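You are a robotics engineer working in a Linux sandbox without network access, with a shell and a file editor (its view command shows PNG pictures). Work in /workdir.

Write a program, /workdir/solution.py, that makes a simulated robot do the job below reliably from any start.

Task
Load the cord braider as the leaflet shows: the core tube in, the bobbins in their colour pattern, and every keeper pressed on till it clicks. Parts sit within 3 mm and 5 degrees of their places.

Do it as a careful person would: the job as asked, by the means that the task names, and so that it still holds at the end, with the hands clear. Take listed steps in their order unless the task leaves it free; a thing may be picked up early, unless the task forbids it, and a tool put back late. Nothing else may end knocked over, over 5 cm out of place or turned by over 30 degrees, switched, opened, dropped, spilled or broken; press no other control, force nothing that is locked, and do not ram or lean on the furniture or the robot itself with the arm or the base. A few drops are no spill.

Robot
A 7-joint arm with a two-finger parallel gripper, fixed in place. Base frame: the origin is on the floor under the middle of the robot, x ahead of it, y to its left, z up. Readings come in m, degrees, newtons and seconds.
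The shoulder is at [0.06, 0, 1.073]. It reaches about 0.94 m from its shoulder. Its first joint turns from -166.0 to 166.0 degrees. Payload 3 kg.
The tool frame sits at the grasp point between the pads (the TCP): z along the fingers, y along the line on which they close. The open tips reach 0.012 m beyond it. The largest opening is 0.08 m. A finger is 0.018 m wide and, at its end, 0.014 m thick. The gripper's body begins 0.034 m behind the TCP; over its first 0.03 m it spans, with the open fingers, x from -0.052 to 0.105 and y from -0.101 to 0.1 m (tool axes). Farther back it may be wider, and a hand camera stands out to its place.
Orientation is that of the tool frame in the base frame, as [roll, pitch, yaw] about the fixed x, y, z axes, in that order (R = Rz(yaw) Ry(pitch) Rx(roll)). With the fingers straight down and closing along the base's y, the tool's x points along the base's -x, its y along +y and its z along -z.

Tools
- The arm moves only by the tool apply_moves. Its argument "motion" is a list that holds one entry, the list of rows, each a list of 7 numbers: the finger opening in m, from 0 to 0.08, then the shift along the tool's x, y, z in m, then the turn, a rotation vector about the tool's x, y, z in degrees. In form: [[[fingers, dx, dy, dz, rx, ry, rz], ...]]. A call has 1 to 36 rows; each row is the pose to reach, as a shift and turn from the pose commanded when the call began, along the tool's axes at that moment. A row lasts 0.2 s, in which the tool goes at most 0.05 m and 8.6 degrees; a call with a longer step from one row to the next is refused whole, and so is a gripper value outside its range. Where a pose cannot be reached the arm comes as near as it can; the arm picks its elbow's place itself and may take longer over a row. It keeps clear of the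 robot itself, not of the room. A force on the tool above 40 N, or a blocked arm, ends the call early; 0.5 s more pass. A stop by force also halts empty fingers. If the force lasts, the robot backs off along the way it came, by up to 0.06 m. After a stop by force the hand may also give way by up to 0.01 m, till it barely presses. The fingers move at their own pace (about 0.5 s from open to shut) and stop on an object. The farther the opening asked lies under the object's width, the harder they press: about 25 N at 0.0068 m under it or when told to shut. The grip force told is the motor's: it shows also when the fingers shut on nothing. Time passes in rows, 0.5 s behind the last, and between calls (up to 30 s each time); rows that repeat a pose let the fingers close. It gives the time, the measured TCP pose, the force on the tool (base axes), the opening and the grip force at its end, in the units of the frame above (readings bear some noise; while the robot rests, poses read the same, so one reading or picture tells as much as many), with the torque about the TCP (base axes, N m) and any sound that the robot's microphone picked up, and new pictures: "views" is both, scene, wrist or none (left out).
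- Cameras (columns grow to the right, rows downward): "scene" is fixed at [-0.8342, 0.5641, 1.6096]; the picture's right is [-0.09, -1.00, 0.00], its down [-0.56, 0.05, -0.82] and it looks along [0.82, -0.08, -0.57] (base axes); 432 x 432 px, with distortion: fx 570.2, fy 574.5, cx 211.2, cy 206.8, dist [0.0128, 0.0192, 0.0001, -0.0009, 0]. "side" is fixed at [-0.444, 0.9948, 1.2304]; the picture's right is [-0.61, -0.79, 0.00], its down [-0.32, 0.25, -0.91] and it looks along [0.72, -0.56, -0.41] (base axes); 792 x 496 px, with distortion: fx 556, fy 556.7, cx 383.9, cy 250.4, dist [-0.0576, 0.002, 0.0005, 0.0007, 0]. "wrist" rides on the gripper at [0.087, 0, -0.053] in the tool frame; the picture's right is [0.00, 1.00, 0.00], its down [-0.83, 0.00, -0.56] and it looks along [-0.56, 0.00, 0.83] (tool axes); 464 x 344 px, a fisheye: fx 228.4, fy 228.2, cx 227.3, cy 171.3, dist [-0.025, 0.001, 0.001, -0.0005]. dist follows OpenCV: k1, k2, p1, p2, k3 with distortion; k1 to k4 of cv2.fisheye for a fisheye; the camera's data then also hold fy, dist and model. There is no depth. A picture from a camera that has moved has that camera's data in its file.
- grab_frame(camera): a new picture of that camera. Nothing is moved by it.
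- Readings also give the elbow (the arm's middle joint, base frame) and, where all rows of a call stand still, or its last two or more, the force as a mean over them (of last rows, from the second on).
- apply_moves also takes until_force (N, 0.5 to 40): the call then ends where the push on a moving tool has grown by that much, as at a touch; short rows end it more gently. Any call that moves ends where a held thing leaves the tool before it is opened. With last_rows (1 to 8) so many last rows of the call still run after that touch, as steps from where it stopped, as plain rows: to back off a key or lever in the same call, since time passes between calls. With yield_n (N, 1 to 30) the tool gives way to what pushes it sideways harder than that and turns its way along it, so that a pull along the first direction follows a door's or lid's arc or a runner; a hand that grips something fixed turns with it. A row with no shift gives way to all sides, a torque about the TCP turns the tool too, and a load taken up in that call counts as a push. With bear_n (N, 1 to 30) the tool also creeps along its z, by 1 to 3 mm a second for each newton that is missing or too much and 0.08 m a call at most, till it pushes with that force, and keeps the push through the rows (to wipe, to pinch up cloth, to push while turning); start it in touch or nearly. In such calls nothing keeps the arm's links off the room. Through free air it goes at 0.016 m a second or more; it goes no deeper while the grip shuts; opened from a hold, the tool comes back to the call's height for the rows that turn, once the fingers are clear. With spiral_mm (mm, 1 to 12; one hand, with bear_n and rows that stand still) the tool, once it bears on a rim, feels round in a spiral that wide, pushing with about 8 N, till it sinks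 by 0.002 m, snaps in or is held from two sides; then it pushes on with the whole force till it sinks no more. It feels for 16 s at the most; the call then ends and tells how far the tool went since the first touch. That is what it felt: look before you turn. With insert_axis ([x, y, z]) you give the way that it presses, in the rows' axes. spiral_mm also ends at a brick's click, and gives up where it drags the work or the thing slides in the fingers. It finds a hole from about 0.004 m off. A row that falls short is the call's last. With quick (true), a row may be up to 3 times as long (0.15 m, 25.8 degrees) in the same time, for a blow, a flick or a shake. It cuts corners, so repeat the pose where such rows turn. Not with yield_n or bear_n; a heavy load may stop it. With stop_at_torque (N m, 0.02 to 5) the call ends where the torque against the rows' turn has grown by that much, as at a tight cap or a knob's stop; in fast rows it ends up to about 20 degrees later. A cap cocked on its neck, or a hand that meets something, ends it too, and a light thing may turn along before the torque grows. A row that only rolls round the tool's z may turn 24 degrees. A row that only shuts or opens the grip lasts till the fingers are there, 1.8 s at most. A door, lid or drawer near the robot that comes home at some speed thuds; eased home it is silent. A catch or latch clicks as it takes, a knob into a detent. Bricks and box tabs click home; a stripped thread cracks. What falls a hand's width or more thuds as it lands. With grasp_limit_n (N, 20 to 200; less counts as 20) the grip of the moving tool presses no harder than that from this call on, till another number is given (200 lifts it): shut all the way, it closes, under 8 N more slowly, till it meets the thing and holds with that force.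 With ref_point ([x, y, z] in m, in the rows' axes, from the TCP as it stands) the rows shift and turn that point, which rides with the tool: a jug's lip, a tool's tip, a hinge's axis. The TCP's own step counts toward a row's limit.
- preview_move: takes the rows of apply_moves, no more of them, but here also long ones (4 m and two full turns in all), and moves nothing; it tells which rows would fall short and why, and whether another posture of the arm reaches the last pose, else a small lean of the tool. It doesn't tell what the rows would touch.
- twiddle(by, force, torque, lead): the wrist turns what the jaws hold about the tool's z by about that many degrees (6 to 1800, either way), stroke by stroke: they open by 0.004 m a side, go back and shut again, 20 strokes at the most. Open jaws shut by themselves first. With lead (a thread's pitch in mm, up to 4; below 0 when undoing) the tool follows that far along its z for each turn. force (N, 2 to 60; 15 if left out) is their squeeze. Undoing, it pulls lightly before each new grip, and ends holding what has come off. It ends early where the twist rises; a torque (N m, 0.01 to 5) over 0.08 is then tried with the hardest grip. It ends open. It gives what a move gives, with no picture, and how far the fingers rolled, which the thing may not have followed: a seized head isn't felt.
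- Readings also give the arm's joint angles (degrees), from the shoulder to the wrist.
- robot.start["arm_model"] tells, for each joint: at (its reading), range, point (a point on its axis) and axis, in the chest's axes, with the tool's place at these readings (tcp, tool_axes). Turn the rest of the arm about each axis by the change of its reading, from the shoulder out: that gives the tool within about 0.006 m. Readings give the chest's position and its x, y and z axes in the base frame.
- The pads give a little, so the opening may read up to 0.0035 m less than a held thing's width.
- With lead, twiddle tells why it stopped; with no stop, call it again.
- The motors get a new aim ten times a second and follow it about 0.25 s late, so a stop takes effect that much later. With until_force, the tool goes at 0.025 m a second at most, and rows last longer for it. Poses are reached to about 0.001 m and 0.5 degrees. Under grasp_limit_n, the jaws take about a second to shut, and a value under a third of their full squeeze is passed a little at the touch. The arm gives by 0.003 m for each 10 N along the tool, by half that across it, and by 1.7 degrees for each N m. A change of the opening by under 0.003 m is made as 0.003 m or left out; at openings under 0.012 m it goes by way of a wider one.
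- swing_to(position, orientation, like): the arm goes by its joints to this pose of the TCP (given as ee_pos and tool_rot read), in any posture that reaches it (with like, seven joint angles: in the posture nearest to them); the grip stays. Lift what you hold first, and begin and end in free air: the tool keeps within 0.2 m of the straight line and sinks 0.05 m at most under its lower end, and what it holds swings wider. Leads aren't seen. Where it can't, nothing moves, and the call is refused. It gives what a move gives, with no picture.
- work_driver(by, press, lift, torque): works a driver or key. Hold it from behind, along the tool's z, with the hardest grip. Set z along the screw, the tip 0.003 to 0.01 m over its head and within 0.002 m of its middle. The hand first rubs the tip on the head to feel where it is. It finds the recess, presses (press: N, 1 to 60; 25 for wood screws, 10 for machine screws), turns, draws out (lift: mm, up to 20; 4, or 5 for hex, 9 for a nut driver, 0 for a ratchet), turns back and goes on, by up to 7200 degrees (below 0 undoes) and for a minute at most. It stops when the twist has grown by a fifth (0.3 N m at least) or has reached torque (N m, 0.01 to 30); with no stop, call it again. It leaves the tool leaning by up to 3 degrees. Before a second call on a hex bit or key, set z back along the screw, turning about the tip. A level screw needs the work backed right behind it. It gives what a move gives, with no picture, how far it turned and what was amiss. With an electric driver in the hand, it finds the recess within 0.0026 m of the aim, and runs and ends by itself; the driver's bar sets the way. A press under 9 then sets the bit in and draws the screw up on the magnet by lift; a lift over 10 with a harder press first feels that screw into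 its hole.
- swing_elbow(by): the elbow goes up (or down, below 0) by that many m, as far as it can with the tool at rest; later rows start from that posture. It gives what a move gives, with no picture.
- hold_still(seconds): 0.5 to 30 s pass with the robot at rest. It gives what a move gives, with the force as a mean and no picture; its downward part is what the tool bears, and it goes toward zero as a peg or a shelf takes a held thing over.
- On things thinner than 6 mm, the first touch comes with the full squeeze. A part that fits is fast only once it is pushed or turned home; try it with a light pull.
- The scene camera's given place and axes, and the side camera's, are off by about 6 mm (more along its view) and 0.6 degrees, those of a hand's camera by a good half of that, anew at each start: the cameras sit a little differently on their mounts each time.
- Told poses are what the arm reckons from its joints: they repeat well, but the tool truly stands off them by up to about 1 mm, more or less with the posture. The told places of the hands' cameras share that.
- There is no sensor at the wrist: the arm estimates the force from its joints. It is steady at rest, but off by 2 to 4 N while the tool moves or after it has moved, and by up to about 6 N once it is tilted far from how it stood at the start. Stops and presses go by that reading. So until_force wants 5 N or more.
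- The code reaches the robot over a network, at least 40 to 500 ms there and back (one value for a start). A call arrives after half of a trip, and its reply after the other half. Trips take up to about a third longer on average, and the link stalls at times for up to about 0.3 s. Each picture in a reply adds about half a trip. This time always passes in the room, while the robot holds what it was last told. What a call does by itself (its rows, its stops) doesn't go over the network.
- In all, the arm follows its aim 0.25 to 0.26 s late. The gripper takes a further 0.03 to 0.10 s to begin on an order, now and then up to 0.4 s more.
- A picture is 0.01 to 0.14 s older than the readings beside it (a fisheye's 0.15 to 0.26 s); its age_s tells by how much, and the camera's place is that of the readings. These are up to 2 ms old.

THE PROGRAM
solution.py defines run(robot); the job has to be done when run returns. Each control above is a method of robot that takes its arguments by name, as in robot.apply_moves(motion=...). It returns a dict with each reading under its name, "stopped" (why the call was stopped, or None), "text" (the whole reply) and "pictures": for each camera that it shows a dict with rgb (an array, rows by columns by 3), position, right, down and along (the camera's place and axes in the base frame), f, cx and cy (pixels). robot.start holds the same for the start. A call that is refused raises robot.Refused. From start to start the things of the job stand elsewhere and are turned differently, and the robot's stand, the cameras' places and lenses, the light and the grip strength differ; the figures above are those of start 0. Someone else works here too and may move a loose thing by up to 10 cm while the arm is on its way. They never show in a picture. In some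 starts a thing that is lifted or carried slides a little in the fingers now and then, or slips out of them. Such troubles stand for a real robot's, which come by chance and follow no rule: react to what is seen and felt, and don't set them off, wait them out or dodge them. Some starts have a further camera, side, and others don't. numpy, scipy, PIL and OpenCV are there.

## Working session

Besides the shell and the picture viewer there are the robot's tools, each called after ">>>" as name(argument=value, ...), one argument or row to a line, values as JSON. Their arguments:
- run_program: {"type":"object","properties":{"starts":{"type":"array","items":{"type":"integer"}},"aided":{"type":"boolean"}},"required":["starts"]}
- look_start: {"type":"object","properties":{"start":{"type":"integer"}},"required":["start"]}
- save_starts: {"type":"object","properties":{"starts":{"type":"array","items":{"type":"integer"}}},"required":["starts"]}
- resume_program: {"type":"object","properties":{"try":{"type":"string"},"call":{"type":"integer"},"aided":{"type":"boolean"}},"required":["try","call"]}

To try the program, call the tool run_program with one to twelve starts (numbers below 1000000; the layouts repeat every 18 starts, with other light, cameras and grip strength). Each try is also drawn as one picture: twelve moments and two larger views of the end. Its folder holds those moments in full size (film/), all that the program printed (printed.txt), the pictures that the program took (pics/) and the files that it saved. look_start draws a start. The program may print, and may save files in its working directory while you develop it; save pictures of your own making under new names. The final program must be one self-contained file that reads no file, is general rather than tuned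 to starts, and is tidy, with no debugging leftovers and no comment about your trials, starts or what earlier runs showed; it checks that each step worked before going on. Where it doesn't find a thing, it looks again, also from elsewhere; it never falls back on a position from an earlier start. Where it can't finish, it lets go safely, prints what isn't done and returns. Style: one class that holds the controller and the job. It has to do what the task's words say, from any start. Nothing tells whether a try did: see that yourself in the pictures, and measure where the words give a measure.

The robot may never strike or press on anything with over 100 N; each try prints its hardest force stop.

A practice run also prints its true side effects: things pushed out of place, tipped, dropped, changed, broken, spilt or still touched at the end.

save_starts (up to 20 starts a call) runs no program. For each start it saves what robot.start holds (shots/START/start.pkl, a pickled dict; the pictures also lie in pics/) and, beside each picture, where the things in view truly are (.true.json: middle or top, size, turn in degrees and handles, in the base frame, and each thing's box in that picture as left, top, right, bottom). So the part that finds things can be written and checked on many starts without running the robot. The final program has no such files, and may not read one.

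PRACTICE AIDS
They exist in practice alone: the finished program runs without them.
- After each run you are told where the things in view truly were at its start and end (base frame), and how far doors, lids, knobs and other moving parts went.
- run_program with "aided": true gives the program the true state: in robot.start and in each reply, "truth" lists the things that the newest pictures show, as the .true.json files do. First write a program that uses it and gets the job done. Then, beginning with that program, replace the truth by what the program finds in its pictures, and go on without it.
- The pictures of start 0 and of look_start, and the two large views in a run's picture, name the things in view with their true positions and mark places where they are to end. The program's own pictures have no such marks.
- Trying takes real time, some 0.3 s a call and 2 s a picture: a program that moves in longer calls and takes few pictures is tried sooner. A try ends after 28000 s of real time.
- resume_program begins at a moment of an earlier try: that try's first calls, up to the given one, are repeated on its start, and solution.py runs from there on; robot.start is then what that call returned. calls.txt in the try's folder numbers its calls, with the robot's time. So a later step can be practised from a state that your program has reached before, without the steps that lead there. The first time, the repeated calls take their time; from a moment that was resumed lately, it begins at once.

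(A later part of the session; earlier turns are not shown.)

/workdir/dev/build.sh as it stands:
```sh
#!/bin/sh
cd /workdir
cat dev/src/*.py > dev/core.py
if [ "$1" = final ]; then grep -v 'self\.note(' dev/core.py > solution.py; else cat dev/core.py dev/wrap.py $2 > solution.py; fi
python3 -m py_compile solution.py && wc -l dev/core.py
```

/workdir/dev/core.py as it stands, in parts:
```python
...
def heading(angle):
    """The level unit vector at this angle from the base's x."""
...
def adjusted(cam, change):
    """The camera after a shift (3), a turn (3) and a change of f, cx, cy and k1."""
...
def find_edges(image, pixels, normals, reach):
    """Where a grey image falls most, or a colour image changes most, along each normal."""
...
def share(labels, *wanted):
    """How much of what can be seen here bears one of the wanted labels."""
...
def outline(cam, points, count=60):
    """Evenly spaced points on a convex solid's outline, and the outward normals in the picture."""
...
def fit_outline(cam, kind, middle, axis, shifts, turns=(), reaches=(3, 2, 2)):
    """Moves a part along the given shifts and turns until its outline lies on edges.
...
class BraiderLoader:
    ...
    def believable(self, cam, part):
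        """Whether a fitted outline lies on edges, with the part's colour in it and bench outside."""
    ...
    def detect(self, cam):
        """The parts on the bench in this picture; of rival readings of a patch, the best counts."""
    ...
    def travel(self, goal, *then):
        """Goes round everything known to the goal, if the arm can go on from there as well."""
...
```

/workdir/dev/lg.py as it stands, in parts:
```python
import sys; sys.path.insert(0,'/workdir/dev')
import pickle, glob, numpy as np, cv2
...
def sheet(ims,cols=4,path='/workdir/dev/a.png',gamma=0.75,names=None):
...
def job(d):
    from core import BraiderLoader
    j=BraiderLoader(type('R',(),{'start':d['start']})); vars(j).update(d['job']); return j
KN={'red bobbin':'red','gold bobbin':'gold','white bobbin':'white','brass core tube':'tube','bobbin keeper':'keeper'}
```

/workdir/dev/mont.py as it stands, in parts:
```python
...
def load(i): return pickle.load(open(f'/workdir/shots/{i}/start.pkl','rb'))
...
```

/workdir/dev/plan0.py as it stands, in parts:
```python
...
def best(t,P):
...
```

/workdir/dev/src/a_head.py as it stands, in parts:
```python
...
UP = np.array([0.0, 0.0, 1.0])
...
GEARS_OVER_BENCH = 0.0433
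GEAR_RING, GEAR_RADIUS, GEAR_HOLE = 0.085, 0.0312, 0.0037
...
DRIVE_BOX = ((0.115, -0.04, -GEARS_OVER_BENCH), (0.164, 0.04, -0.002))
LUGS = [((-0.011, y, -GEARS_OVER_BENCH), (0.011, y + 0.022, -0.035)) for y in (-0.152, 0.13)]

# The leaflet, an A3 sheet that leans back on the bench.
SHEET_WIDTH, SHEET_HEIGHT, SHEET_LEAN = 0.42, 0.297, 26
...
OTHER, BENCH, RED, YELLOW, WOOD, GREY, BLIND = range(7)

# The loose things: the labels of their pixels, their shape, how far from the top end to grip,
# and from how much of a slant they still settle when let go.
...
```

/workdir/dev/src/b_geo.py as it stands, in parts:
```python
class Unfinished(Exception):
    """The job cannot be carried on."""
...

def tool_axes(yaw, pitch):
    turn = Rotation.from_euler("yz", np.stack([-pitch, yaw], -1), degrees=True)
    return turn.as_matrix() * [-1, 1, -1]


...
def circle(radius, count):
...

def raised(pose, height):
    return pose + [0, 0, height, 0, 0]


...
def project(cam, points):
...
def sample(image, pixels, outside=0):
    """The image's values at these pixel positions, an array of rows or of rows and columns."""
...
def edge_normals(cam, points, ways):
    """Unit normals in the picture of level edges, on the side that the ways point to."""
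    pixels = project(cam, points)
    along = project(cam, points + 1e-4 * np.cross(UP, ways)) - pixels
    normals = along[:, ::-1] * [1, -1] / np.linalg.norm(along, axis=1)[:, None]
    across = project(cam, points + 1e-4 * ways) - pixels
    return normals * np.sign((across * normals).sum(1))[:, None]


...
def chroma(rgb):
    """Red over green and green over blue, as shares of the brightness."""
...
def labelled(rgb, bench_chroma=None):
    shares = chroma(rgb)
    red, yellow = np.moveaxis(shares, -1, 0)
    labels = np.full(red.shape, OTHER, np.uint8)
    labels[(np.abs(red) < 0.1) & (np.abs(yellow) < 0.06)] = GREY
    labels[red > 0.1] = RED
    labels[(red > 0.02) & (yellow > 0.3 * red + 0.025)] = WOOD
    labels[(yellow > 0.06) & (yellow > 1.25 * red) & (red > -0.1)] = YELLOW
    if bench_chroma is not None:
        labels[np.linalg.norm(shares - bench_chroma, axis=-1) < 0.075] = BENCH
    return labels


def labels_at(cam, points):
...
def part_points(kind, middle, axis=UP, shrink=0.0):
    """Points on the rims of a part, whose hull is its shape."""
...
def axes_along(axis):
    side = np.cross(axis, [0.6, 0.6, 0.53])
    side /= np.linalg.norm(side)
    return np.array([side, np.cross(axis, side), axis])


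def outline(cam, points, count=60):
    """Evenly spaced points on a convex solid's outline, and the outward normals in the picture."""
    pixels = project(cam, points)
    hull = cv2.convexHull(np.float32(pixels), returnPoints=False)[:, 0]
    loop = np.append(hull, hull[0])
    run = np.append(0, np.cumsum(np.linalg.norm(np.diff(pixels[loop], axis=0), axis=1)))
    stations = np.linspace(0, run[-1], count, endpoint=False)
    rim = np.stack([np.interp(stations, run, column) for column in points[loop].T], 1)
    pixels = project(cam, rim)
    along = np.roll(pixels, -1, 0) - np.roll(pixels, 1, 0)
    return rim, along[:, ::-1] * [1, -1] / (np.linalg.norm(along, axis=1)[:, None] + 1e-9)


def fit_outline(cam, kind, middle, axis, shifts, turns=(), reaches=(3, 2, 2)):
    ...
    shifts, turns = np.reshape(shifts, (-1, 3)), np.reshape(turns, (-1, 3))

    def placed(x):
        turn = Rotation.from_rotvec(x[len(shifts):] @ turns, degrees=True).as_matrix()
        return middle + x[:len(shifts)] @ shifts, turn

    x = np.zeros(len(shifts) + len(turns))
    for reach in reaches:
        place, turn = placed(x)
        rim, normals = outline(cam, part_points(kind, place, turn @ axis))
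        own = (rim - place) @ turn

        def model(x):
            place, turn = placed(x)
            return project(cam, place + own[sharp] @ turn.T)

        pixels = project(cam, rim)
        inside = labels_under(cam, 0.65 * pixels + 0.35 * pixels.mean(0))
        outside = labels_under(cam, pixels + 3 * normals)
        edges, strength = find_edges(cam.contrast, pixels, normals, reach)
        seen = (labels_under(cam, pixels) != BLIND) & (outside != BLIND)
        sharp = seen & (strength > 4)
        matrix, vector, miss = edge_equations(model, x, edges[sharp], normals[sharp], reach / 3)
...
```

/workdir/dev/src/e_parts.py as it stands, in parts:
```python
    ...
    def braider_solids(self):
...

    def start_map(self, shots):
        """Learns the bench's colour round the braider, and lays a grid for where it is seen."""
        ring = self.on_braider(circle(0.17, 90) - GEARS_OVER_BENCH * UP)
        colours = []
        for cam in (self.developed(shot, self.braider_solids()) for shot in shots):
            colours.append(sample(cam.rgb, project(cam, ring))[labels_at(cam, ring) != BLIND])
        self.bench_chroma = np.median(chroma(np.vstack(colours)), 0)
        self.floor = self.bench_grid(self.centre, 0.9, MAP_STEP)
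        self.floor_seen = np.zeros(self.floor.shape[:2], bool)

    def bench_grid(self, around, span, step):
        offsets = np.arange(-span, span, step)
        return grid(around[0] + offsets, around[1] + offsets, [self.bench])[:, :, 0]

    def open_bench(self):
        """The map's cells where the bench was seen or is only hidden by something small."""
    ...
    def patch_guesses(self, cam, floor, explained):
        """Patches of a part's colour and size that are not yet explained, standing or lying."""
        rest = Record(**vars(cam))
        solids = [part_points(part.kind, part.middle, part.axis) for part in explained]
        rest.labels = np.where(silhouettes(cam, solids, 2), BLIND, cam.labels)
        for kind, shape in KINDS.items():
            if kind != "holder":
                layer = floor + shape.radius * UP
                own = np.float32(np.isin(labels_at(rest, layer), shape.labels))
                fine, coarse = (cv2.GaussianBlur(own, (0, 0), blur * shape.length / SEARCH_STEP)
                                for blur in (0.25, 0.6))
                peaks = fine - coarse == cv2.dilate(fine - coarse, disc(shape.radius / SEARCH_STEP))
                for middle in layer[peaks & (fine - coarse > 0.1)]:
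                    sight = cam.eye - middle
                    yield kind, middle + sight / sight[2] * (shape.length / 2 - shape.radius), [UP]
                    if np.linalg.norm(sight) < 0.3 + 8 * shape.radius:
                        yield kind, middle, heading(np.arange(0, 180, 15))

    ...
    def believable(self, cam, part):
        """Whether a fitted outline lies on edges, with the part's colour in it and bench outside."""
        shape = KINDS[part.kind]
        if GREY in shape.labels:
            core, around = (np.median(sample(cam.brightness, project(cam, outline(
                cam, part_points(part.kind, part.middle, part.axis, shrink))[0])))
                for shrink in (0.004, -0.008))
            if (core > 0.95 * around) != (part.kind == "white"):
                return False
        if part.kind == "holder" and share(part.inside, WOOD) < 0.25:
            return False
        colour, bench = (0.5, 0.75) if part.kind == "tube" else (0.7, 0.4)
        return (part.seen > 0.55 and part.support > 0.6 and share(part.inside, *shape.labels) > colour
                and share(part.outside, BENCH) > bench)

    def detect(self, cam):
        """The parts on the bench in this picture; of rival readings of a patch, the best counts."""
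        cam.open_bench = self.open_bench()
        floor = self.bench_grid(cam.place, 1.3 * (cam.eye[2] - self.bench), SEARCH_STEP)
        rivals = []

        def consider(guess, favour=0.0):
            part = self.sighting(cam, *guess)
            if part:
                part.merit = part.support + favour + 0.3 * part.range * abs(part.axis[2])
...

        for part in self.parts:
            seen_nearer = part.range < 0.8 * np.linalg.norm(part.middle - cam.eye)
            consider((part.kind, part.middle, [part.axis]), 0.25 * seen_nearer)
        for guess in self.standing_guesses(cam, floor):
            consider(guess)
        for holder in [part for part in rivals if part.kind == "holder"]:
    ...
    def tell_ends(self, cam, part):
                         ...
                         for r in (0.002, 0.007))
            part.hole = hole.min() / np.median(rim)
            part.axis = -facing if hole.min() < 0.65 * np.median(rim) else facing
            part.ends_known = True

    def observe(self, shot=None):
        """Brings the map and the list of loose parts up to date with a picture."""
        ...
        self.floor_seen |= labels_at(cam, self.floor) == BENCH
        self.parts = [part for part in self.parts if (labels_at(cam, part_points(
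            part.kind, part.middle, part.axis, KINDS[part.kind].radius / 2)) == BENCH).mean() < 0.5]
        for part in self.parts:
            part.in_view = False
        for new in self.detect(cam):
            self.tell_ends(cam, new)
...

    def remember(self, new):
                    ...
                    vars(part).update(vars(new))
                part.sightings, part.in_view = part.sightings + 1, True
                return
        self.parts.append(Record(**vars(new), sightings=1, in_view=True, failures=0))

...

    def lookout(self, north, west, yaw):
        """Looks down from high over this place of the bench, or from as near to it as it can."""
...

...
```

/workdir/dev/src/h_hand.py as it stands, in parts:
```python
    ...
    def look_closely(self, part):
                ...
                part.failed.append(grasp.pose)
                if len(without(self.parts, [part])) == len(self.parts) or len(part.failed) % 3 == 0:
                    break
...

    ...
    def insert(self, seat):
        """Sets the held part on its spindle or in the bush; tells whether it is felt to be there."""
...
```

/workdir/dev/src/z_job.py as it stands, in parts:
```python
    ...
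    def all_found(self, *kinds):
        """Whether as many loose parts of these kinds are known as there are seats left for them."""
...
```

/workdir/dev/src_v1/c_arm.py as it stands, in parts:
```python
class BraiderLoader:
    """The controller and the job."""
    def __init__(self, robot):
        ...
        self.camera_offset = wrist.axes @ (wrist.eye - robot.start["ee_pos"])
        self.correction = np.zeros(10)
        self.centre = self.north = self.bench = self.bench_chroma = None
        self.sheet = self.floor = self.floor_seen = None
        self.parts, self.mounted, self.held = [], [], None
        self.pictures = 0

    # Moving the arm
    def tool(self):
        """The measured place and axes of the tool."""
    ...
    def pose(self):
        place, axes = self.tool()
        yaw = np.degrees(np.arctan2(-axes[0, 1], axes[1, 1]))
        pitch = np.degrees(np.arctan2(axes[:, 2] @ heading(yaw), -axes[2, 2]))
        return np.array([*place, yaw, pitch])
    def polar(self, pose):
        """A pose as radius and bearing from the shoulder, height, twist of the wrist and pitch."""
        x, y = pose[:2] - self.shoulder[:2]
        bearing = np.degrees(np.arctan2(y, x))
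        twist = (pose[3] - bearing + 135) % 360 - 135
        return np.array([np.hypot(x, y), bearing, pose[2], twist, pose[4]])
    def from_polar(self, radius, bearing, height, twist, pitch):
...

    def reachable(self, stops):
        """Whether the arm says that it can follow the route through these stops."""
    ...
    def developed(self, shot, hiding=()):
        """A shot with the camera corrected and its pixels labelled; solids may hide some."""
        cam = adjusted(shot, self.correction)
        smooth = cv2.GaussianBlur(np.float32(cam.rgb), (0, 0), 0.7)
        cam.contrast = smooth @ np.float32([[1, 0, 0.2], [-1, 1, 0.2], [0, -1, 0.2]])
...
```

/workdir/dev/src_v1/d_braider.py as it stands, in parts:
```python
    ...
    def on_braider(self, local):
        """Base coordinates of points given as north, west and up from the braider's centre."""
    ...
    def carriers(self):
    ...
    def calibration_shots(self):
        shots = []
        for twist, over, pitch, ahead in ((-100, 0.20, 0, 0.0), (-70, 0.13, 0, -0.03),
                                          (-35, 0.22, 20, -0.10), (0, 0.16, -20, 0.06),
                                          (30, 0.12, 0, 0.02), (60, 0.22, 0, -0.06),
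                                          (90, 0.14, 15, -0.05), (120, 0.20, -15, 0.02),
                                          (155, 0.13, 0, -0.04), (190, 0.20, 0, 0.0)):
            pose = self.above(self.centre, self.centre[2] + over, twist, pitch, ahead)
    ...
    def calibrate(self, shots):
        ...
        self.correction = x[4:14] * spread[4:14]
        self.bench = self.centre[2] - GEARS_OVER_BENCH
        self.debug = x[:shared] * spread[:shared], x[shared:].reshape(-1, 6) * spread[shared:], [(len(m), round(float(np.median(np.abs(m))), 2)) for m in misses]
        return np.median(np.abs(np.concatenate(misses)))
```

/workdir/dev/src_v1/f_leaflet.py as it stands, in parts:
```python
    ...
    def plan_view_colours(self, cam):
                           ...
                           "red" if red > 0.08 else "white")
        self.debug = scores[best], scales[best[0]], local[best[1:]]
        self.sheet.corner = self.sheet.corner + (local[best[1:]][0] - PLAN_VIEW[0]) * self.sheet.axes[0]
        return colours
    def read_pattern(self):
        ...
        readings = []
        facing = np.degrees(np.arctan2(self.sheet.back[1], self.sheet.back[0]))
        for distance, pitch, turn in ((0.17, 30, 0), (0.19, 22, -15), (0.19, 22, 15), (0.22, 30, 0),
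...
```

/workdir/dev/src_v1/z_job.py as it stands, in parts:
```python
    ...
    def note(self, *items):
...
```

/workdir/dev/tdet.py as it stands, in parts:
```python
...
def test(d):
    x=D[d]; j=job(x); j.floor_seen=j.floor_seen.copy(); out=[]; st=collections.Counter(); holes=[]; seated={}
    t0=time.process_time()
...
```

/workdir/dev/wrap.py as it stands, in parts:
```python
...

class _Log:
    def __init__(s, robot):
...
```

```bash
cd /workdir/dev
cat > ed.py <<'E'
def sub(f,a,b,n=1):
    f='/workdir/dev/'+f
    s=open(f).read(); assert a in s,(f,a); open(f,'w').write(s.replace(a,b) if n==0 else s.replace(a,b,n))
def between(f,a,b,new):
    f='/workdir/dev/'+f
    s=open(f).read(); i=s.index(a); j=s.index(b,i) if b else len(s); open(f,'w').write(s[:i]+new+s[j:])
E
cat > /tmp/e1.py <<'E'
import sys; sys.path.insert(0,'/workdir/dev')
from ed import *
f='src/a_head.py'
between(f,'# The loose things',None,'''# The loose things: the labels of their pixels, their shape, how far above the middle they are
# gripped, and from how much of a slant they still settle when let go.
BOBBIN = dict(radius=0.0174, length=0.0522, rounding=0.0002, grip_height=0.018, steady=12)
KINDS = {
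    "holder": Record(labels=[WOOD, YELLOW], radius=0.02, length=0.02, rounding=0.001),
    "tube": Record(name="core tube", labels=[YELLOW], radius=0.007, length=0.07, rounding=0.001,
                   grip_height=0.034, steady=2),
    "red": Record(name="red bobbin", labels=[RED], **BOBBIN),
    "gold": Record(name="gold bobbin", labels=[YELLOW], **BOBBIN),
    "white": Record(name="white bobbin", labels=[GREY], **BOBBIN),
    "keeper": Record(name="keeper", labels=[GREY], radius=0.0103, length=0.0168, rounding=0.0015,
                     grip_height=0.0074, steady=22),
}
UPRIGHT, LYING, UPSIDE_DOWN = range(3)
KEEPER_DEPTH = 0.010

# Places to look over the bench from: north and west of the braider, and the view's turn from north.
LOOKOUTS = ((0.1, -0.3, -60), (-0.03, -0.33, 0), (0.12, 0, 180), (0.1, 0.3, 90), (-0.03, 0.35, 0))
MAP_STEP, SEARCH_STEP = 0.01, 0.0025

# The robot.
OPEN, FINGER_WIDTH, FINGER_TIP, FINGER_BOXES = 0.08, 0.018, 0.012, 4
CAMERA_PLACE = np.array([0.087, 0.0, -0.053])
WRIST_BEHIND, WRIST_ASIDE, WRIST_RADIUS, WRIST_REACH = 0.207, 0.088, 0.062, 0.708
TWISTS = np.arange(-105, 196, 5.0)  # of the hand, from looking straight away from the shoulder
ROW_SHIFT, ROW_TURN, ROWS_PER_CALL = 0.04, 7.5, 36

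# How the hand works. A pose's cost is a length: the room that would make up for its drawbacks.
TOUCH = 8  # newtons
ROOM_NEEDED, ROOM_WANTED, TRAVEL_ROOM, TIP_ROOM = 0.002, 0.008, 0.012, 0.0025
GRIP_SHIFTS = np.array([(0, 0), (0.005, 0), (-0.005, 0), (0, 0.008), (0, -0.008)])  # ahead, aside
RELEASE_GAP, HOVER = 0.008, 0.01
ATTEMPTS = 16

''')
sub(f,'for y in (-0.152, 0.13)]\n','for y in (-0.152, 0.13)]\nCOMPASS = ("north", "north-west", "west", "south-west", "south", "south-east", "east", "north-east")\n')
f='src/b_geo.py'
sub(f,'def tool_axes','''def direction(vector):
    """The angle of a vector's level part from the base's x."""
    return np.degrees(np.arctan2(vector[1], vector[0]))


def unit(vectors):
    return vectors / (np.linalg.norm(vectors, axis=-1, keepdims=True) + 1e-12)


def without(things, others):
    return [thing for thing in things if all(thing is not other for other in others)]


def nearest_first(parts, point):
    return sorted(parts, key=lambda part: np.linalg.norm(part.middle - point))


def tool_axes''')
sub(f,'def raised(pose, height):\n    return pose + [0, 0, height, 0, 0]\n','''def lowest(boxes, tool):
    """The height of these boxes' lowest corner over the grasp point, for given tool axes."""
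    return (boxes * tool[..., 2, None, None, :]).min(-2).sum(-1).min(-1)


def raised(pose, height):
    return pose + [0, 0, height, 0, 0]


def alike(poses, pose, angle=20, distance=0.03):
    """Whether poses are turned much like this one and lie about above or below it."""
    turns = np.abs((poses[..., 3:] - pose[3:] + 180) % 360 - 180).max(-1)
    return (turns < angle) & (np.linalg.norm(poses[..., :2] - pose[:2], axis=-1) < distance)
''')
sub(f,'''    labels[(np.abs(red) < 0.1) & (np.abs(yellow) < 0.06)] = GREY
    labels[red > 0.1] = RED
    labels[(red > 0.02) & (yellow > 0.3 * red + 0.025)] = WOOD
    labels[(yellow > 0.06) &''','''    labels[(np.abs(red) < 0.1) & (np.abs(yellow) < 0.07)] = GREY
    labels[red > 0.1] = RED
    labels[(red > 0.045) & (yellow > 0.3 * red + 0.03)] = WOOD
    labels[(yellow > 0.07) &''')
sub(f,'''    side = np.cross(axis, [0.6, 0.6, 0.53])
    side /= np.linalg.norm(side)
''','''    side = unit(np.cross(axis, [0.6, 0.6, 0.53]))
''')
sub(f,'return rim, along[:, ::-1] * [1, -1] / (np.linalg.norm(along, axis=1)[:, None] + 1e-9)','return rim, unit(along[:, ::-1] * [1, -1])')
sub(f,'normals = along[:, ::-1] * [1, -1] / np.linalg.norm(along, axis=1)[:, None]','normals = unit(along[:, ::-1] * [1, -1])')
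f='src/c_arm.py'
sub(f,'''        self.correction = np.zeros(10)
''','''        self.correction, self.white_balance = np.zeros(10), np.ones(3, np.float32)
''')
sub(f,'''        self.parts, self.mounted, self.held = [], [], None
        self.pictures = 0
''','''        self.parts, self.seats, self.mounted, self.held = [], [], [], None
''')
sub(f,'''        x, y = pose[:2] - self.shoulder[:2]
        bearing = np.degrees(np.arctan2(y, x))
''','''        x, y = pose[0] - self.shoulder[0], pose[1] - self.shoulder[1]
        bearing = direction((x, y))
''')
sub(f,'''        yaw = np.degrees(np.arctan2(-axes[0, 1], axes[1, 1]))
''','''        yaw = direction(axes[:, 1]) - 90
''')
sub(f,'''    def reachable(self''','''    def raise_elbow(self):
        """Swings the elbow back over the line from shoulder to wrist, if it has drifted aside."""
        place, axes = self.tool()
        aside = unit(np.cross(UP, place - WRIST_BEHIND * axes[:, 2] - self.shoulder))
        if abs(aside @ (self.reading["elbow"] - self.shoulder)) > 0.08:
            self.note("elbow", aside @ (self.reading["elbow"] - self.shoulder), self.reading["joint angles"])
            self.reading = self.robot.swing_elbow(by=0.2)
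            self.note("  now", aside @ (self.reading["elbow"] - self.shoulder), self.reading["joint angles"], self.pose()[:3] - place)

    def reachable(self''')
sub(f,'smooth = cv2.GaussianBlur(np.float32(cam.rgb), (0, 0), 0.7)','smooth = cv2.GaussianBlur(cam.rgb * self.white_balance, (0, 0), 0.7)')
f='src/d_braider.py'
sub(f,'''((-100, 0.20, 0, 0.0), (-70, 0.13, 0, -0.03),
                                          (-35, 0.22, 20, -0.10), (0, 0.16, -20, 0.06),
                                          (30, 0.12, 0, 0.02), (60, 0.22, 0, -0.06),
                                          (90, 0.14, 15, -0.05), (120, 0.20, -15, 0.02),
                                          (155, 0.13, 0, -0.04), (190, 0.20, 0, 0.0)):''','''((-80, 0.20, 0, 0.0), (-55, 0.13, 0, -0.03),
                                          (-25, 0.22, 20, -0.10), (0, 0.16, -20, 0.06),
                                          (30, 0.12, 0, 0.02), (60, 0.22, 0, -0.06),
                                          (90, 0.14, 15, -0.05), (115, 0.20, -15, 0.02),
                                          (140, 0.13, 0, -0.04), (165, 0.20, 0, 0.0)):''')
between(f,'        self.debug = x[:shared]',None,'''        self.note("calibrated", self.centre, self.north, self.correction, np.median(np.abs(np.concatenate(misses))), len(np.concatenate(misses)))
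        if np.median(np.abs(np.concatenate(misses))) > 0.6:
            raise Unfinished("the braider could not be measured well enough")

''')
sub(f,'''        self.bench = self.centre[2] - GEARS_OVER_BENCH
''','''        self.bench = self.centre[2] - GEARS_OVER_BENCH
        self.floor = self.bench_grid(self.centre, 0.9, MAP_STEP)
        self.floor_seen = np.zeros(self.floor.shape[:2], bool)
''')
f='src/e_parts.py'
between(f,'    def start_map','    def bench_grid','''    def learn_colours(self, shots):
        """Takes the camera's colour cast from the steel gears, and learns the bench's colour."""
        def colour_at(local, hiding):
            points, colours = self.on_braider(local), []
            for cam in (self.developed(shot, hiding) for shot in shots):
                seen = labels_at(cam, points) != BLIND
                colours.append(sample(cam.rgb, project(cam, points))[seen])
            return np.vstack(colours).mean(0) if hiding is None else np.median(np.vstack(colours), 0)

        gears = circle(GEAR_RING, 8)[:, None] + circle(GEAR_RADIUS / 2, 8)
        steel = colour_at(gears.reshape(-1, 3), self.carriers())
        bench = colour_at(circle(0.17, 90) - GEARS_OVER_BENCH * UP, self.braider_solids())
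        self.white_balance = np.float32(steel.mean() / steel)
        self.bench_chroma = chroma(bench * self.white_balance)

'''.replace('np.vstack(colours).mean(0) if hiding is None else ',''))
between(f,'    def lookout',None,'''    def look_over(self, place, height, twist):
        """Looks down from this height over the gears at a place, or from as near as it can."""
        radius, bearing, *_ = self.polar(np.array([*place, 0, 0]))
        self.grip = OPEN
        for pull in (0, 0.06):
            if self.travel(self.from_polar(np.clip(radius, 0.33, 0.70) - pull, bearing,
                                           self.centre[2] + height, np.clip(twist, -80, 170), -10)):
                self.observe()
                return

    def search(self, *kinds):
        """Looks over the bench, from here outward, until no part of these kinds is missing."""
        here = self.pose()
        twist = self.polar(here)[3]
        places = self.floor[::16, ::16][self.open_bench()[::16, ::16] > 0]
        places = places[np.linalg.norm((places - self.shoulder)[:, :2], axis=1) < 0.85]
        places = [here[:3], *places[np.argsort(np.linalg.norm(places - here[:3], axis=1))]]
        views = ((0.18, twist), (0.13, twist + 150 * np.sign(TWISTS.mean() - twist)))
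        for first in range(0, len(places), 4):
            for view in views:
                for place in places[first:first + 4]:
                    if self.all_found(*kinds):
                        return
                    self.note("search", kinds, place)
                    self.look_over(place, *view)

''')
sub(f,'''            part.hole = hole.min() / np.median(rim)\n''','')
sub(f,'''        self.parts = [part for part in self.parts if (labels_at(cam, part_points(
            part.kind, part.middle, part.axis, KINDS[part.kind].radius / 2)) == BENCH).mean() < 0.5]
        for part in self.parts:
            part.in_view = False
''','''        for part in self.parts:
            core = part_points(part.kind, part.middle, part.axis, KINDS[part.kind].radius / 2)
            part.in_view, part.gone = False, (labels_at(cam, core) == BENCH).mean() > 0.5
        self.parts = [part for part in self.parts if not part.gone]
''')
sub(f,'part.sightings, part.in_view = part.sightings + 1, True','part.in_view = True')
sub(f,'sightings=1, in_view=True, failures=0','in_view=True, gone=False, failed=[]')
sub(f,'np.linalg.norm(sight) < 0.3 + 8 * shape.radius','np.linalg.norm(sight) < 0.36 + 2 * shape.length')
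sub('src/h_hand.py','if len(without(self.parts, [part])) == len(self.parts) or len','if part.gone or len')
sub('src/f_leaflet.py','        self.debug = scores[best], scales[best[0]], local[best[1:]]\n','')
sub('src/f_leaflet.py','facing = np.degrees(np.arctan2(self.sheet.back[1], self.sheet.back[0]))','facing = direction(self.sheet.back)')
sub('wrap.py','''class _Log:''','''def _note(self, *items):
    with open("notes.txt", "a") as f:
        print(getattr(self.robot, "calls", lambda: 0)(), *[np.round(x, 4) if isinstance(x, (float, np.ndarray)) else x for x in items], file=f)


BraiderLoader.note = _note


class _Log:''')
sub('lg.py',"    from core import BraiderLoader\n","    from core import BraiderLoader\n    BraiderLoader.note=lambda *a:None\n")
sub('tdet.py',"j.floor_seen=j.floor_seen.copy();","j.floor_seen=j.floor_seen.copy(); j.learn_colours(x['shots'][1:11]);")
E
python3 /tmp/e1.py && ./build.sh && OMP_NUM_THREADS=1 timeout 560 python3 tdet.py > det.txt; grep -c . det.txt; grep -v "ok lying" det.txt | cut -c1-110
```

```text
1402 dev/core.py
119
013_start12 {'ok': 220, 'unlisted': 7} s/pic 0.36 min closed None
     4 false tube po0 [0.392 0.687 0.775] r0.29 s0.72
     10 false red po0 [0.086 0.748 0.766] r0.48 s0.88
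     10 posture gold 1 true 0 r0.46 s0.91
     12 posture gold 1 true 0 r0.46 s0.65
     64 missed brass core tube tilt 0 r0.17
     89 posture red 1 true 0 r0.31 s0.77
     114 missed red bobbin tilt 0 r0.14
     179 posture red 1 true 0 r0.40 s0.64
013_start13 {'ok': 237, 'unlisted': 22} s/pic 0.36 min closed None
     20 posture keeper 1 true 0 r0.37 s0.97
     72 missed brass core tube tilt 0 r0.16
     137 missed white bobbin tilt 0 r0.14
     162 missed gold bobbin tilt 0 r0.15
     216 missed red bobbin tilt 0 r0.13
     228 missed bobbin keeper tilt 0 r0.19
     246 posture keeper 1 true 0 r0.38 s1.00
     277 missed red bobbin tilt 0 r0.13
     295 posture keeper 1 true 0 r0.25 s0.64
013_start14 {'ok': 216, 'unlisted': 20} s/pic 0.34 min closed None
     6 posture keeper 1 true 0 r0.30 s0.88
     12 false keeper po1 [ 0.385 -0.404  0.75 ] r0.27 s0.93
     24 false keeper po1 [ 0.385 -0.404  0.75 ] r0.36 s0.97
     69 missed brass core tube tilt 0 r0.16
013_start15 {'ok': 131, 'unlisted': 12} s/pic 0.63 min closed None
     22 false tube po0 [0.706 0.124 0.775] r0.49 s0.69
     68 missed brass core tube tilt 0 r0.16
013_start16 {'ok': 272, 'unlisted': 10} s/pic 0.4 min closed None
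     24 false tube po1 [0.525 0.42  0.746] r0.34 s0.65
     70 missed brass core tube tilt 0 r0.16
     102 posture keeper 1 true 0 r0.24 s0.74
     163 posture red 1 true 0 r0.31 s0.68
     193 posture red 1 true 0 r0.33 s0.94
     193 missed white bobbin tilt 0 r0.17
     323 posture keeper 1 true 0 r0.44 s1.00
     323 posture red 1 true 0 r0.40 s1.00
     330 missed red bobbin tilt 0 r0.17
013_start17 {'ok': 246, 'unlisted': 12} s/pic 0.31 min closed None
     276 false keeper po1 [0.592 0.815 0.75 ] r0.27 s0.67
013_start18 {'ok': 193, 'unlisted': 21} s/pic 0.32 min closed None
     320 posture keeper 1 true 0 r0.19 s0.71
     399 posture keeper 1 true 0 r0.35 s1.00
013_start19 {'ok': 227, 'unlisted': 16} s/pic 0.29 min closed None
     104 false tube po1 [0.263 0.844 0.746] r0.37 s0.67
013_start21 {'ok': 257, 'unlisted': 17} s/pic 0.29 min closed None
     112 posture keeper 1 true 0 r0.38 s1.00
     137 posture keeper 1 true 0 r0.31 s0.83
013_start22 {'ok': 233, 'unlisted': 21} s/pic 0.37 min closed None
     4 posture keeper 1 true 0 r0.35 s0.91
     4 false tube po0 [0.289 0.397 0.775] r0.30 s0.65
     93 missed red bobbin tilt 0 r0.13
     116 missed red bobbin tilt 0 r0.13
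013_start23 {'ok': 240, 'unlisted': 20} s/pic 0.34 min closed None
     64 posture red 1 true 0 r0.44 s1.00
     219 posture keeper 1 true 0 r0.27 s0.88
013_start24 {'ok': 172, 'unlisted': 13} s/pic 0.55 min closed None
     24 false keeper po1 [0.762 0.05  0.75 ] r0.38 s1.00
     107 posture keeper 1 true 0 r0.29 s0.80
012_start2 {'ok': 247, 'unlisted': 28} s/pic 0.45 min closed None
     10 false tube po0 [0.254 0.738 0.775] r0.34 s0.67
     12 posture red 1 true 0 r0.32 s0.71
     14 posture keeper 1 true 0 r0.37 s0.76
     154 false keeper po1 [0.171 0.314 0.75 ] r0.31 s0.65
     211 missed red bobbin tilt 0 r0.16
```

```bash
cd /workdir/dev; cat > t14.py <<'E'
from lg import *
import core as C, sys
D=pickle.load(open('data13.pkl','rb'))
ims=[];names=[]
for d,i in [('013_start12',64),('013_start13',72),('013_start13',137),('013_start13',216),('013_start22',93),('013_start16',330)]:
    x=D[d]; j=job(x); j.learn_colours(x['shots'][1:11]); s=[s for s in x['shots'] if s.i==i][0]
    cam=j.developed(s,j.braider_solids()); cam.open_bench=j.open_bench()
    T=sorted([t for t in s.truth if t['centre'][2]<0.78],key=lambda t:np.linalg.norm(t['centre']-cam.eye))
    found=j.detect(cam)
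    t=[t for t in T if not any(np.linalg.norm(p.middle-t['centre'])<0.01 for p in found)][0]
    k=KN[t['name']]; c=np.array(t['centre'])
    for kind,m in [(k,c)]+([('holder',c-[0,0,0.025])] if k=='tube' else []):
        f=C.fit_outline(cam,kind,m,C.UP,0.01*np.eye(3)[:2])
        print(d,i,kind,'seen %.2f sup %.2f col %.2f wood %.2f bench %.2f'%(f.seen,f.support,C.share(f.inside,*C.KINDS[kind].labels),C.share(f.inside,C.WOOD),C.share(f.outside,C.BENCH)),np.round((f.middle-m)*1e3,1),'centre label',C.labels_at(cam,m),j.believable(cam,f))
    pal=np.array([[0,0,0],[0,160,160],[255,0,0],[255,255,0],[160,90,30],[150,150,150],[0,0,200]],np.uint8)
    u,v=C.project(cam,c).astype(int); u=np.clip(u,70,394); v=np.clip(v,70,274)
    for im in (cam.rgb,pal[cam.labels]): ims.append(cv2.resize(im[v-70:v+70,u-70:u+70],None,fx=2.4,fy=2.4,interpolation=cv2.INTER_NEAREST)); names.append(f'{d[9:]} {i}')
sheet(ims,4,names=names)
E
python3 t14.py
```

```text
013_start12 64 tube seen 1.00 sup 0.58 col 1.00 wood 0.00 bench 0.32 [-0.9  0.2  0. ] centre label 3 False
013_start12 64 holder seen 1.00 sup 0.65 col 1.00 wood 0.68 bench 0.87 [-0.6  0.4  0. ] centre label 3 True
013_start13 72 tube seen 1.00 sup 0.58 col 0.97 wood 0.03 bench 0.40 [ 0.1 -0.6  0. ] centre label 3 False
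013_start13 72 holder seen 1.00 sup 0.58 col 1.00 wood 0.78 bench 0.83 [ 0.4 -0.2  0. ] centre label 3 False
013_start13 137 white seen 1.00 sup 0.47 col 1.00 wood 0.00 bench 0.95 [-0.2 -0.1  0. ] centre label 5 False
013_start13 216 red seen 1.00 sup 0.47 col 1.00 wood 0.00 bench 0.58 [-0.3 -0.1  0. ] centre label 2 False
013_start22 93 red seen 1.00 sup 0.25 col 1.00 wood 0.00 bench 0.60 [-0.   0.1  0. ] centre label 2 False
013_start16 330 red seen 1.00 sup 0.63 col 1.00 wood 0.00 bench 0.63 [-0.1  0.5  0. ] centre label 2 True
```

View /workdir/dev/a.png

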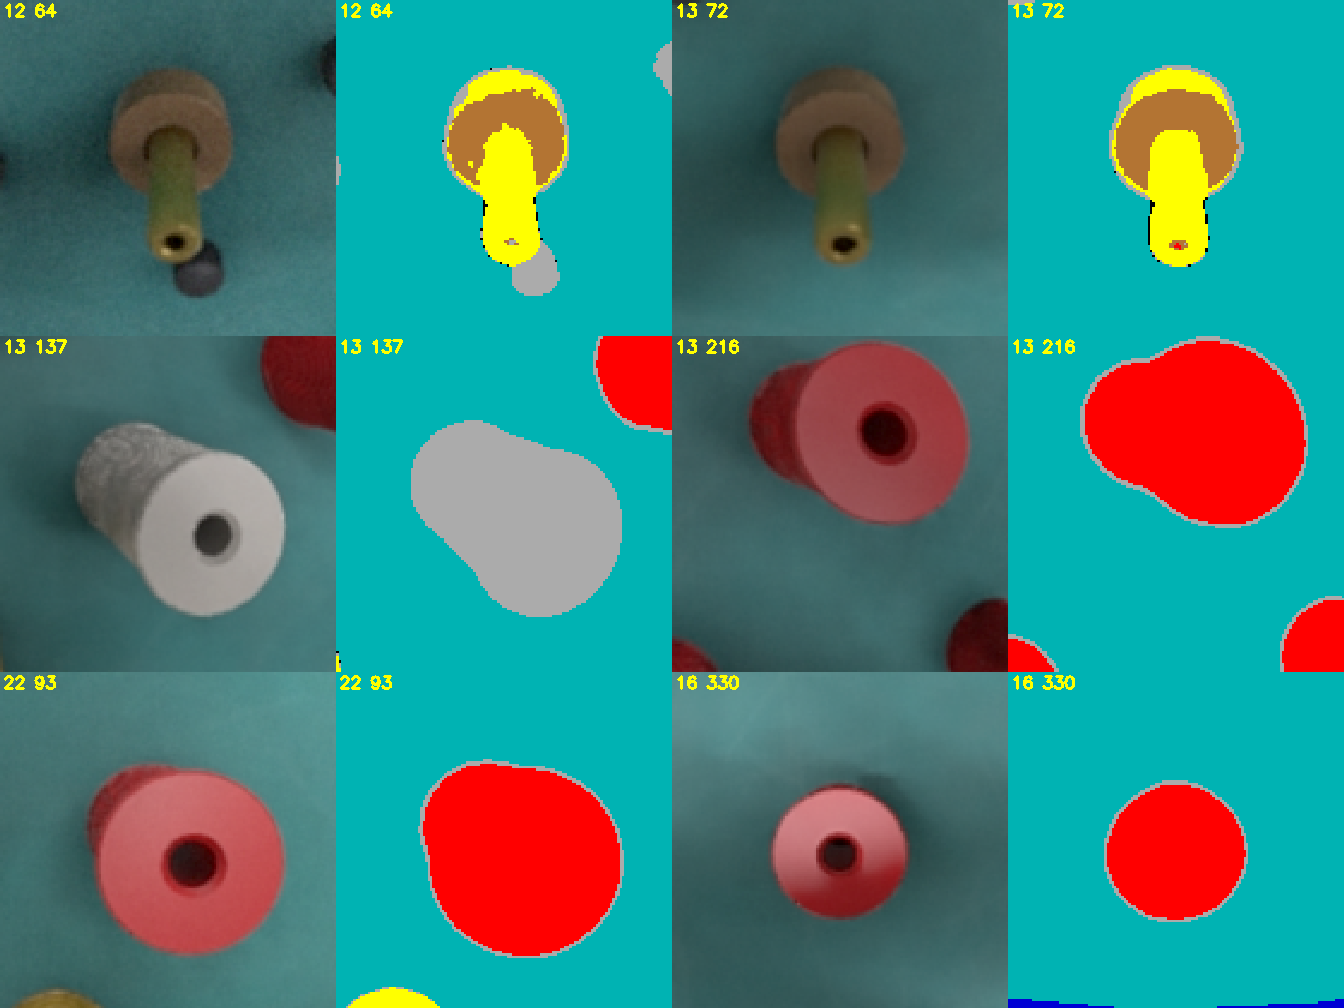

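```bash
cd /workdir/dev; cat > t15.py <<'E'
from lg import *
import core as C, sys
D=pickle.load(open('data13.pkl','rb'))
c=[]
for d,x in D.items():
    j=job(x)
    for s in x['shots']:
        for t in s.truth:
            if t['tilt']>45 and t['name']!='bobbin keeper' and t['centre'][2]<0.78:
                cam=C.adjusted(s,j.correction); r=np.linalg.norm(t['centre']-cam.eye); u,v=C.project(cam,np.array(t['centre']))
                if 60<u<400 and 50<v<230: c.append((r,d,s.i,t,cam,int(u),int(v)))
c.sort(key=lambda a:a[0]); ims=[];names=[]
for r,d,i,t,cam,u,v in c[:12]:
    print(round(r,3),d,i,t['name'],t['centre'],t['tilt'],t['size'])
    ims.append(cv2.resize(cam.rgb[v-50:v+50,u-60:u+60],None,fx=3,fy=3,interpolation=cv2.INTER_CUBIC)); names.append(f'{d[9:]} {i}')
sheet(ims,4,names=names)
E
python3 t15.py
```

```text
0.16 013_start23 164 red bobbin [0.352, 0.671, 0.757] 90 [0.036, 0.036, 0.052]
0.163 013_start23 201 red bobbin [0.352, 0.671, 0.757] 90 [0.036, 0.036, 0.052]
0.188 013_start14 180 gold bobbin [0.705, -0.187, 0.757] 90 [0.036, 0.036, 0.052]
0.216 012_start2 204 red bobbin [0.087, 0.629, 0.757] 90 [0.036, 0.036, 0.052]
0.222 013_start13 406 red bobbin [0.247, 0.653, 0.757] 90 [0.036, 0.036, 0.052]
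0.241 013_start14 358 gold bobbin [0.705, -0.187, 0.757] 90 [0.036, 0.036, 0.052]
0.257 013_start23 284 red bobbin [0.352, 0.671, 0.757] 90 [0.036, 0.036, 0.052]
0.27 013_start23 323 red bobbin [0.352, 0.671, 0.757] 90 [0.036, 0.036, 0.052]
0.273 013_start13 371 red bobbin [0.247, 0.653, 0.757] 90 [0.036, 0.036, 0.052]
0.279 013_start19 282 red bobbin [0.306, 0.774, 0.757] 90 [0.036, 0.036, 0.052]
0.29 013_start23 360 red bobbin [0.352, 0.671, 0.757] 90 [0.036, 0.036, 0.052]
0.291 013_start19 322 red bobbin [0.306, 0.774, 0.757] 90 [0.036, 0.036, 0.052]
```

View /workdir/dev/a.png

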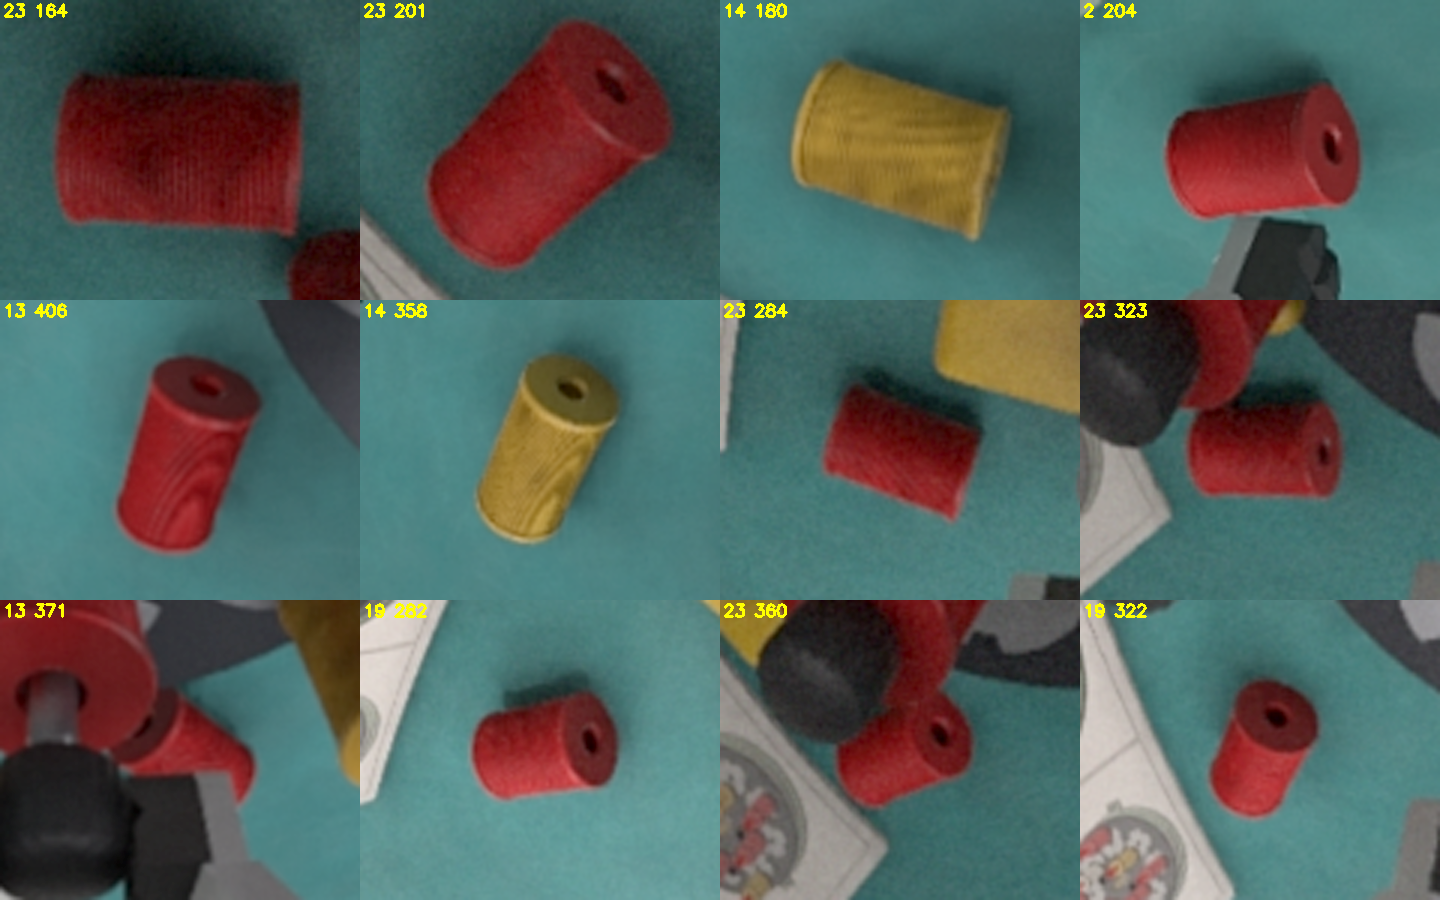

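```bash
cd /workdir/dev; cat > /tmp/e2.py <<'E'
import sys; sys.path.insert(0,'/workdir/dev')
from ed import *
f='src/b_geo.py'
between(f,'''    place, turn = placed(x)
    return Record(kind=kind''',None,'''    place, turn = placed(x)
    distance = np.linalg.norm(place - cam.eye)
    on_edge = np.abs(miss) < max(0.9, 0.001 * cam.f[0] / distance)
    return Record(kind=kind, middle=place, axis=turn @ axis, range=distance, seen=seen.mean(),
                  inside=inside, outside=outside, support=on_edge.sum() / max(1, seen.sum()))

''')
sub('src/a_head.py','radius=0.0174, length=0.0522','radius=0.0176, length=0.0522')
f='src/e_parts.py'
between(f,'''        if part.kind == "holder" and share''','    def detect','''        if part.kind == "holder" and share(part.inside, WOOD) < 0.25:
            return False
        edges, colour, bench = {"holder": (0.45, 0.7, 0.4), "tube": (0.6, 0.5, 0.7)}.get(
            part.kind, (0.6, 0.7, 0.4))
        return (part.seen > 0.55 and part.support > edges and share(part.outside, BENCH) > bench
                and share(part.inside, *shape.labels) > colour)

''')
E
python3 /tmp/e2.py && ./build.sh && OMP_NUM_THREADS=1 timeout 560 python3 tdet.py > det.txt; grep -c . det.txt; grep -v "ok lying" det.txt | grep -v "posture.* 1 true 0 r0.[34]" | cut -c1-110; grep "ok lying" det.txt | awk '{print $4}' | sort | uniq -c
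```

```text
1404 dev/core.py
107
013_start12 {'ok': 219, 'unlisted': 7} s/pic 0.37 min closed None
     4 false tube po0 [0.392 0.687 0.775] r0.29 s0.72
     10 false red po0 [0.086 0.749 0.766] r0.48 s0.85
     16 false white po1 [0.28  0.749 0.757] r0.46 s0.63
013_start13 {'ok': 242, 'unlisted': 22} s/pic 0.34 min closed None
     228 missed bobbin keeper tilt 0 r0.19
     295 posture keeper 1 true 0 r0.25 s0.64
013_start14 {'ok': 217, 'unlisted': 20} s/pic 0.35 min closed None
     12 false keeper po1 [ 0.385 -0.404  0.75 ] r0.27 s0.93
     24 false keeper po1 [ 0.385 -0.404  0.75 ] r0.36 s0.97
     198 false white po1 [ 0.57  -0.501  0.757] r0.40 s0.65
013_start15 {'ok': 132, 'unlisted': 12} s/pic 0.63 min closed None
     22 false tube po0 [0.706 0.124 0.775] r0.49 s0.69
013_start16 {'ok': 275, 'unlisted': 10} s/pic 0.37 min closed None
     24 false tube po1 [0.525 0.42  0.746] r0.34 s0.65
     102 posture keeper 1 true 0 r0.24 s0.74
013_start17 {'ok': 247, 'unlisted': 12} s/pic 0.32 min closed None
     276 false keeper po1 [0.592 0.815 0.75 ] r0.27 s0.67
013_start18 {'ok': 194, 'unlisted': 21} s/pic 0.31 min closed None
     320 posture keeper 1 true 0 r0.19 s0.85
013_start19 {'ok': 226, 'unlisted': 16} s/pic 0.29 min closed None
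     104 false tube po1 [0.263 0.844 0.746] r0.37 s0.67
013_start21 {'ok': 256, 'unlisted': 17} s/pic 0.29 min closed None
     87 false red po1 [0.733 0.434 0.756] r0.39 s0.62
     573 posture keeper 0 true 1 r0.16 s0.97
013_start22 {'ok': 235, 'unlisted': 21} s/pic 0.35 min closed None
     4 false tube po0 [0.289 0.397 0.775] r0.30 s0.65
     35 posture keeper 1 true 0 r0.21 s0.63
013_start23 {'ok': 241, 'unlisted': 20} s/pic 0.32 min closed None
     219 posture keeper 1 true 0 r0.27 s0.88
013_start24 {'ok': 172, 'unlisted': 13} s/pic 0.54 min closed None
     24 false keeper po1 [0.762 0.05  0.75 ] r0.38 s1.00
     107 posture keeper 1 true 0 r0.29 s0.80
012_start2 {'ok': 250, 'unlisted': 28} s/pic 0.43 min closed None
     10 false tube po0 [0.254 0.738 0.775] r0.34 s0.67
     64 false tube po0 [0.233 0.752 0.775] r0.43 s0.64
     154 false keeper po1 [0.171 0.314 0.75 ] r0.31 s0.65
     10 gold
     15 keeper
     30 red
```

```bash
cd /workdir/dev; cat > t16.py <<'E'
from lg import *
import core as C, sys
D=pickle.load(open('data13.pkl','rb'))
ims=[];names=[]
def fits(j,cam,c):
    out=[]
    up=C.fit_outline(cam,'keeper',np.array([*c[:2],j.bench+0.0084]),C.UP,0.01*np.eye(3)[:2])
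    ly=[C.fit_outline(cam,'keeper',np.array([*c[:2],j.bench+0.0103]),C.heading(a),0.01*np.eye(3)[:2],[20*C.UP],(6,4,2,2)) for a in range(0,180,30)]
    def rms(f):
        rim,n=C.outline(cam,C.part_points('keeper',f.middle,f.axis)); px=C.project(cam,rim); e,s=C.find_edges(cam.contrast,px,n,2)
        m=((e-px)*n).sum(1); ok=(s>4); 
        return np.mean(np.where(ok,np.exp(-(m/0.6)**2/2),0)), np.mean(np.where(ok,np.exp(-((m-np.median(m))/0.5)**2/2),0)),np.median(m)
    b=max(ly,key=lambda f:rms(f)[0])
    return up,b,rms(up),rms(b)
rows=[]
for d,x in D.items():
    j=job(x); j.learn_colours(x['shots'][1:11]); n=0
    for s in x['shots'][20:]:
        cam=None
        for t in s.truth:
            c=np.array(t['centre'])
            if t['name']=='bobbin keeper' and c[2]<0.76 and np.linalg.norm(c-s.eye)<(0.25 if t['tilt']>45 else 0.18) and not s.gripping:
                cam=cam or j.developed(s,j.braider_solids())
                if (C.labels_at(cam,C.part_points('keeper',c))==C.BLIND).any(): continue
                up,b,a1,a2=fits(j,cam,c); rows.append((t['tilt'],up.support,b.support,*a1,*a2))
                if t['tilt']>45:
                    print(d,s.i,t['tilt'],round(up.range,2),np.round(rows[-1][1:],2)); u,v=C.project(cam,c).astype(int)
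                    if u>25 and v>25: ims.append(cv2.resize(cam.rgb[v-25:v+25,u-25:u+25],(300,300),interpolation=cv2.INTER_CUBIC)); names.append(f'{d[9:]} {s.i}')
R=np.array(rows); U=R[R[:,0]<45]
print(len(U),'upright: diff support',np.percentile(U[:,1]-U[:,2],[0,2,10,50]).round(2),'fine',np.percentile(U[:,3]-U[:,6],[0,2,10,50]).round(2),'unbiased',np.percentile(U[:,4]-U[:,7],[0,2,10,50]).round(2),'median miss',np.percentile(U[:,5],[5,50,95]).round(2))
sheet(ims,4,names=names,gamma=0.6)
E
python3 t16.py
```

```text
013_start21 465 90 0.18 [ 0.55  0.85  0.33  0.28 -0.28  0.76  0.72 -0.02]
013_start21 486 90 0.17 [0.75 0.87 0.55 0.53 0.52 0.7  0.69 0.23]
013_start21 510 90 0.17 [0.93 1.   0.7  0.64 0.16 0.91 0.92 0.21]
013_start21 550 90 0.17 [0.9  1.   0.71 0.65 0.11 0.91 0.91 0.15]
013_start21 573 90 0.16 [0.93 1.   0.65 0.6  0.27 0.88 0.93 0.27]
013_start21 580 90 0.17 [ 0.52  1.    0.32  0.41 -1.22  0.92  0.93  0.14]
013_start21 605 90 0.17 [ 0.57  1.    0.29  0.34 -1.02  0.89  0.92  0.18]
013_start21 609 90 0.17 [ 0.5   1.    0.33  0.25 -0.94  0.94  0.92  0.01]
013_start21 631 90 0.17 [ 0.57  1.    0.28  0.46 -1.2   0.87  0.92  0.27]
013_start21 638 90 0.17 [ 0.6   1.    0.32  0.35 -1.08  0.87  0.87  0.16]
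013_start21 663 90 0.17 [ 0.55  1.    0.3   0.32 -1.16  0.87  0.87  0.2 ]
013_start21 668 90 0.17 [ 0.5   1.    0.26  0.38 -1.23  0.92  0.92  0.13]
013_start21 693 90 0.17 [ 0.57  1.    0.31  0.34 -1.15  0.89  0.91  0.2 ]
013_start21 698 90 0.17 [ 0.5   1.    0.31  0.27 -1.09  0.89  0.88  0.09]
100 upright: diff support [0.05 0.05 0.08 0.12] fine [0.11 0.14 0.19 0.24] unbiased [0.12 0.17 0.22 0.29] median miss [-0.22 -0.08  0.05]
```

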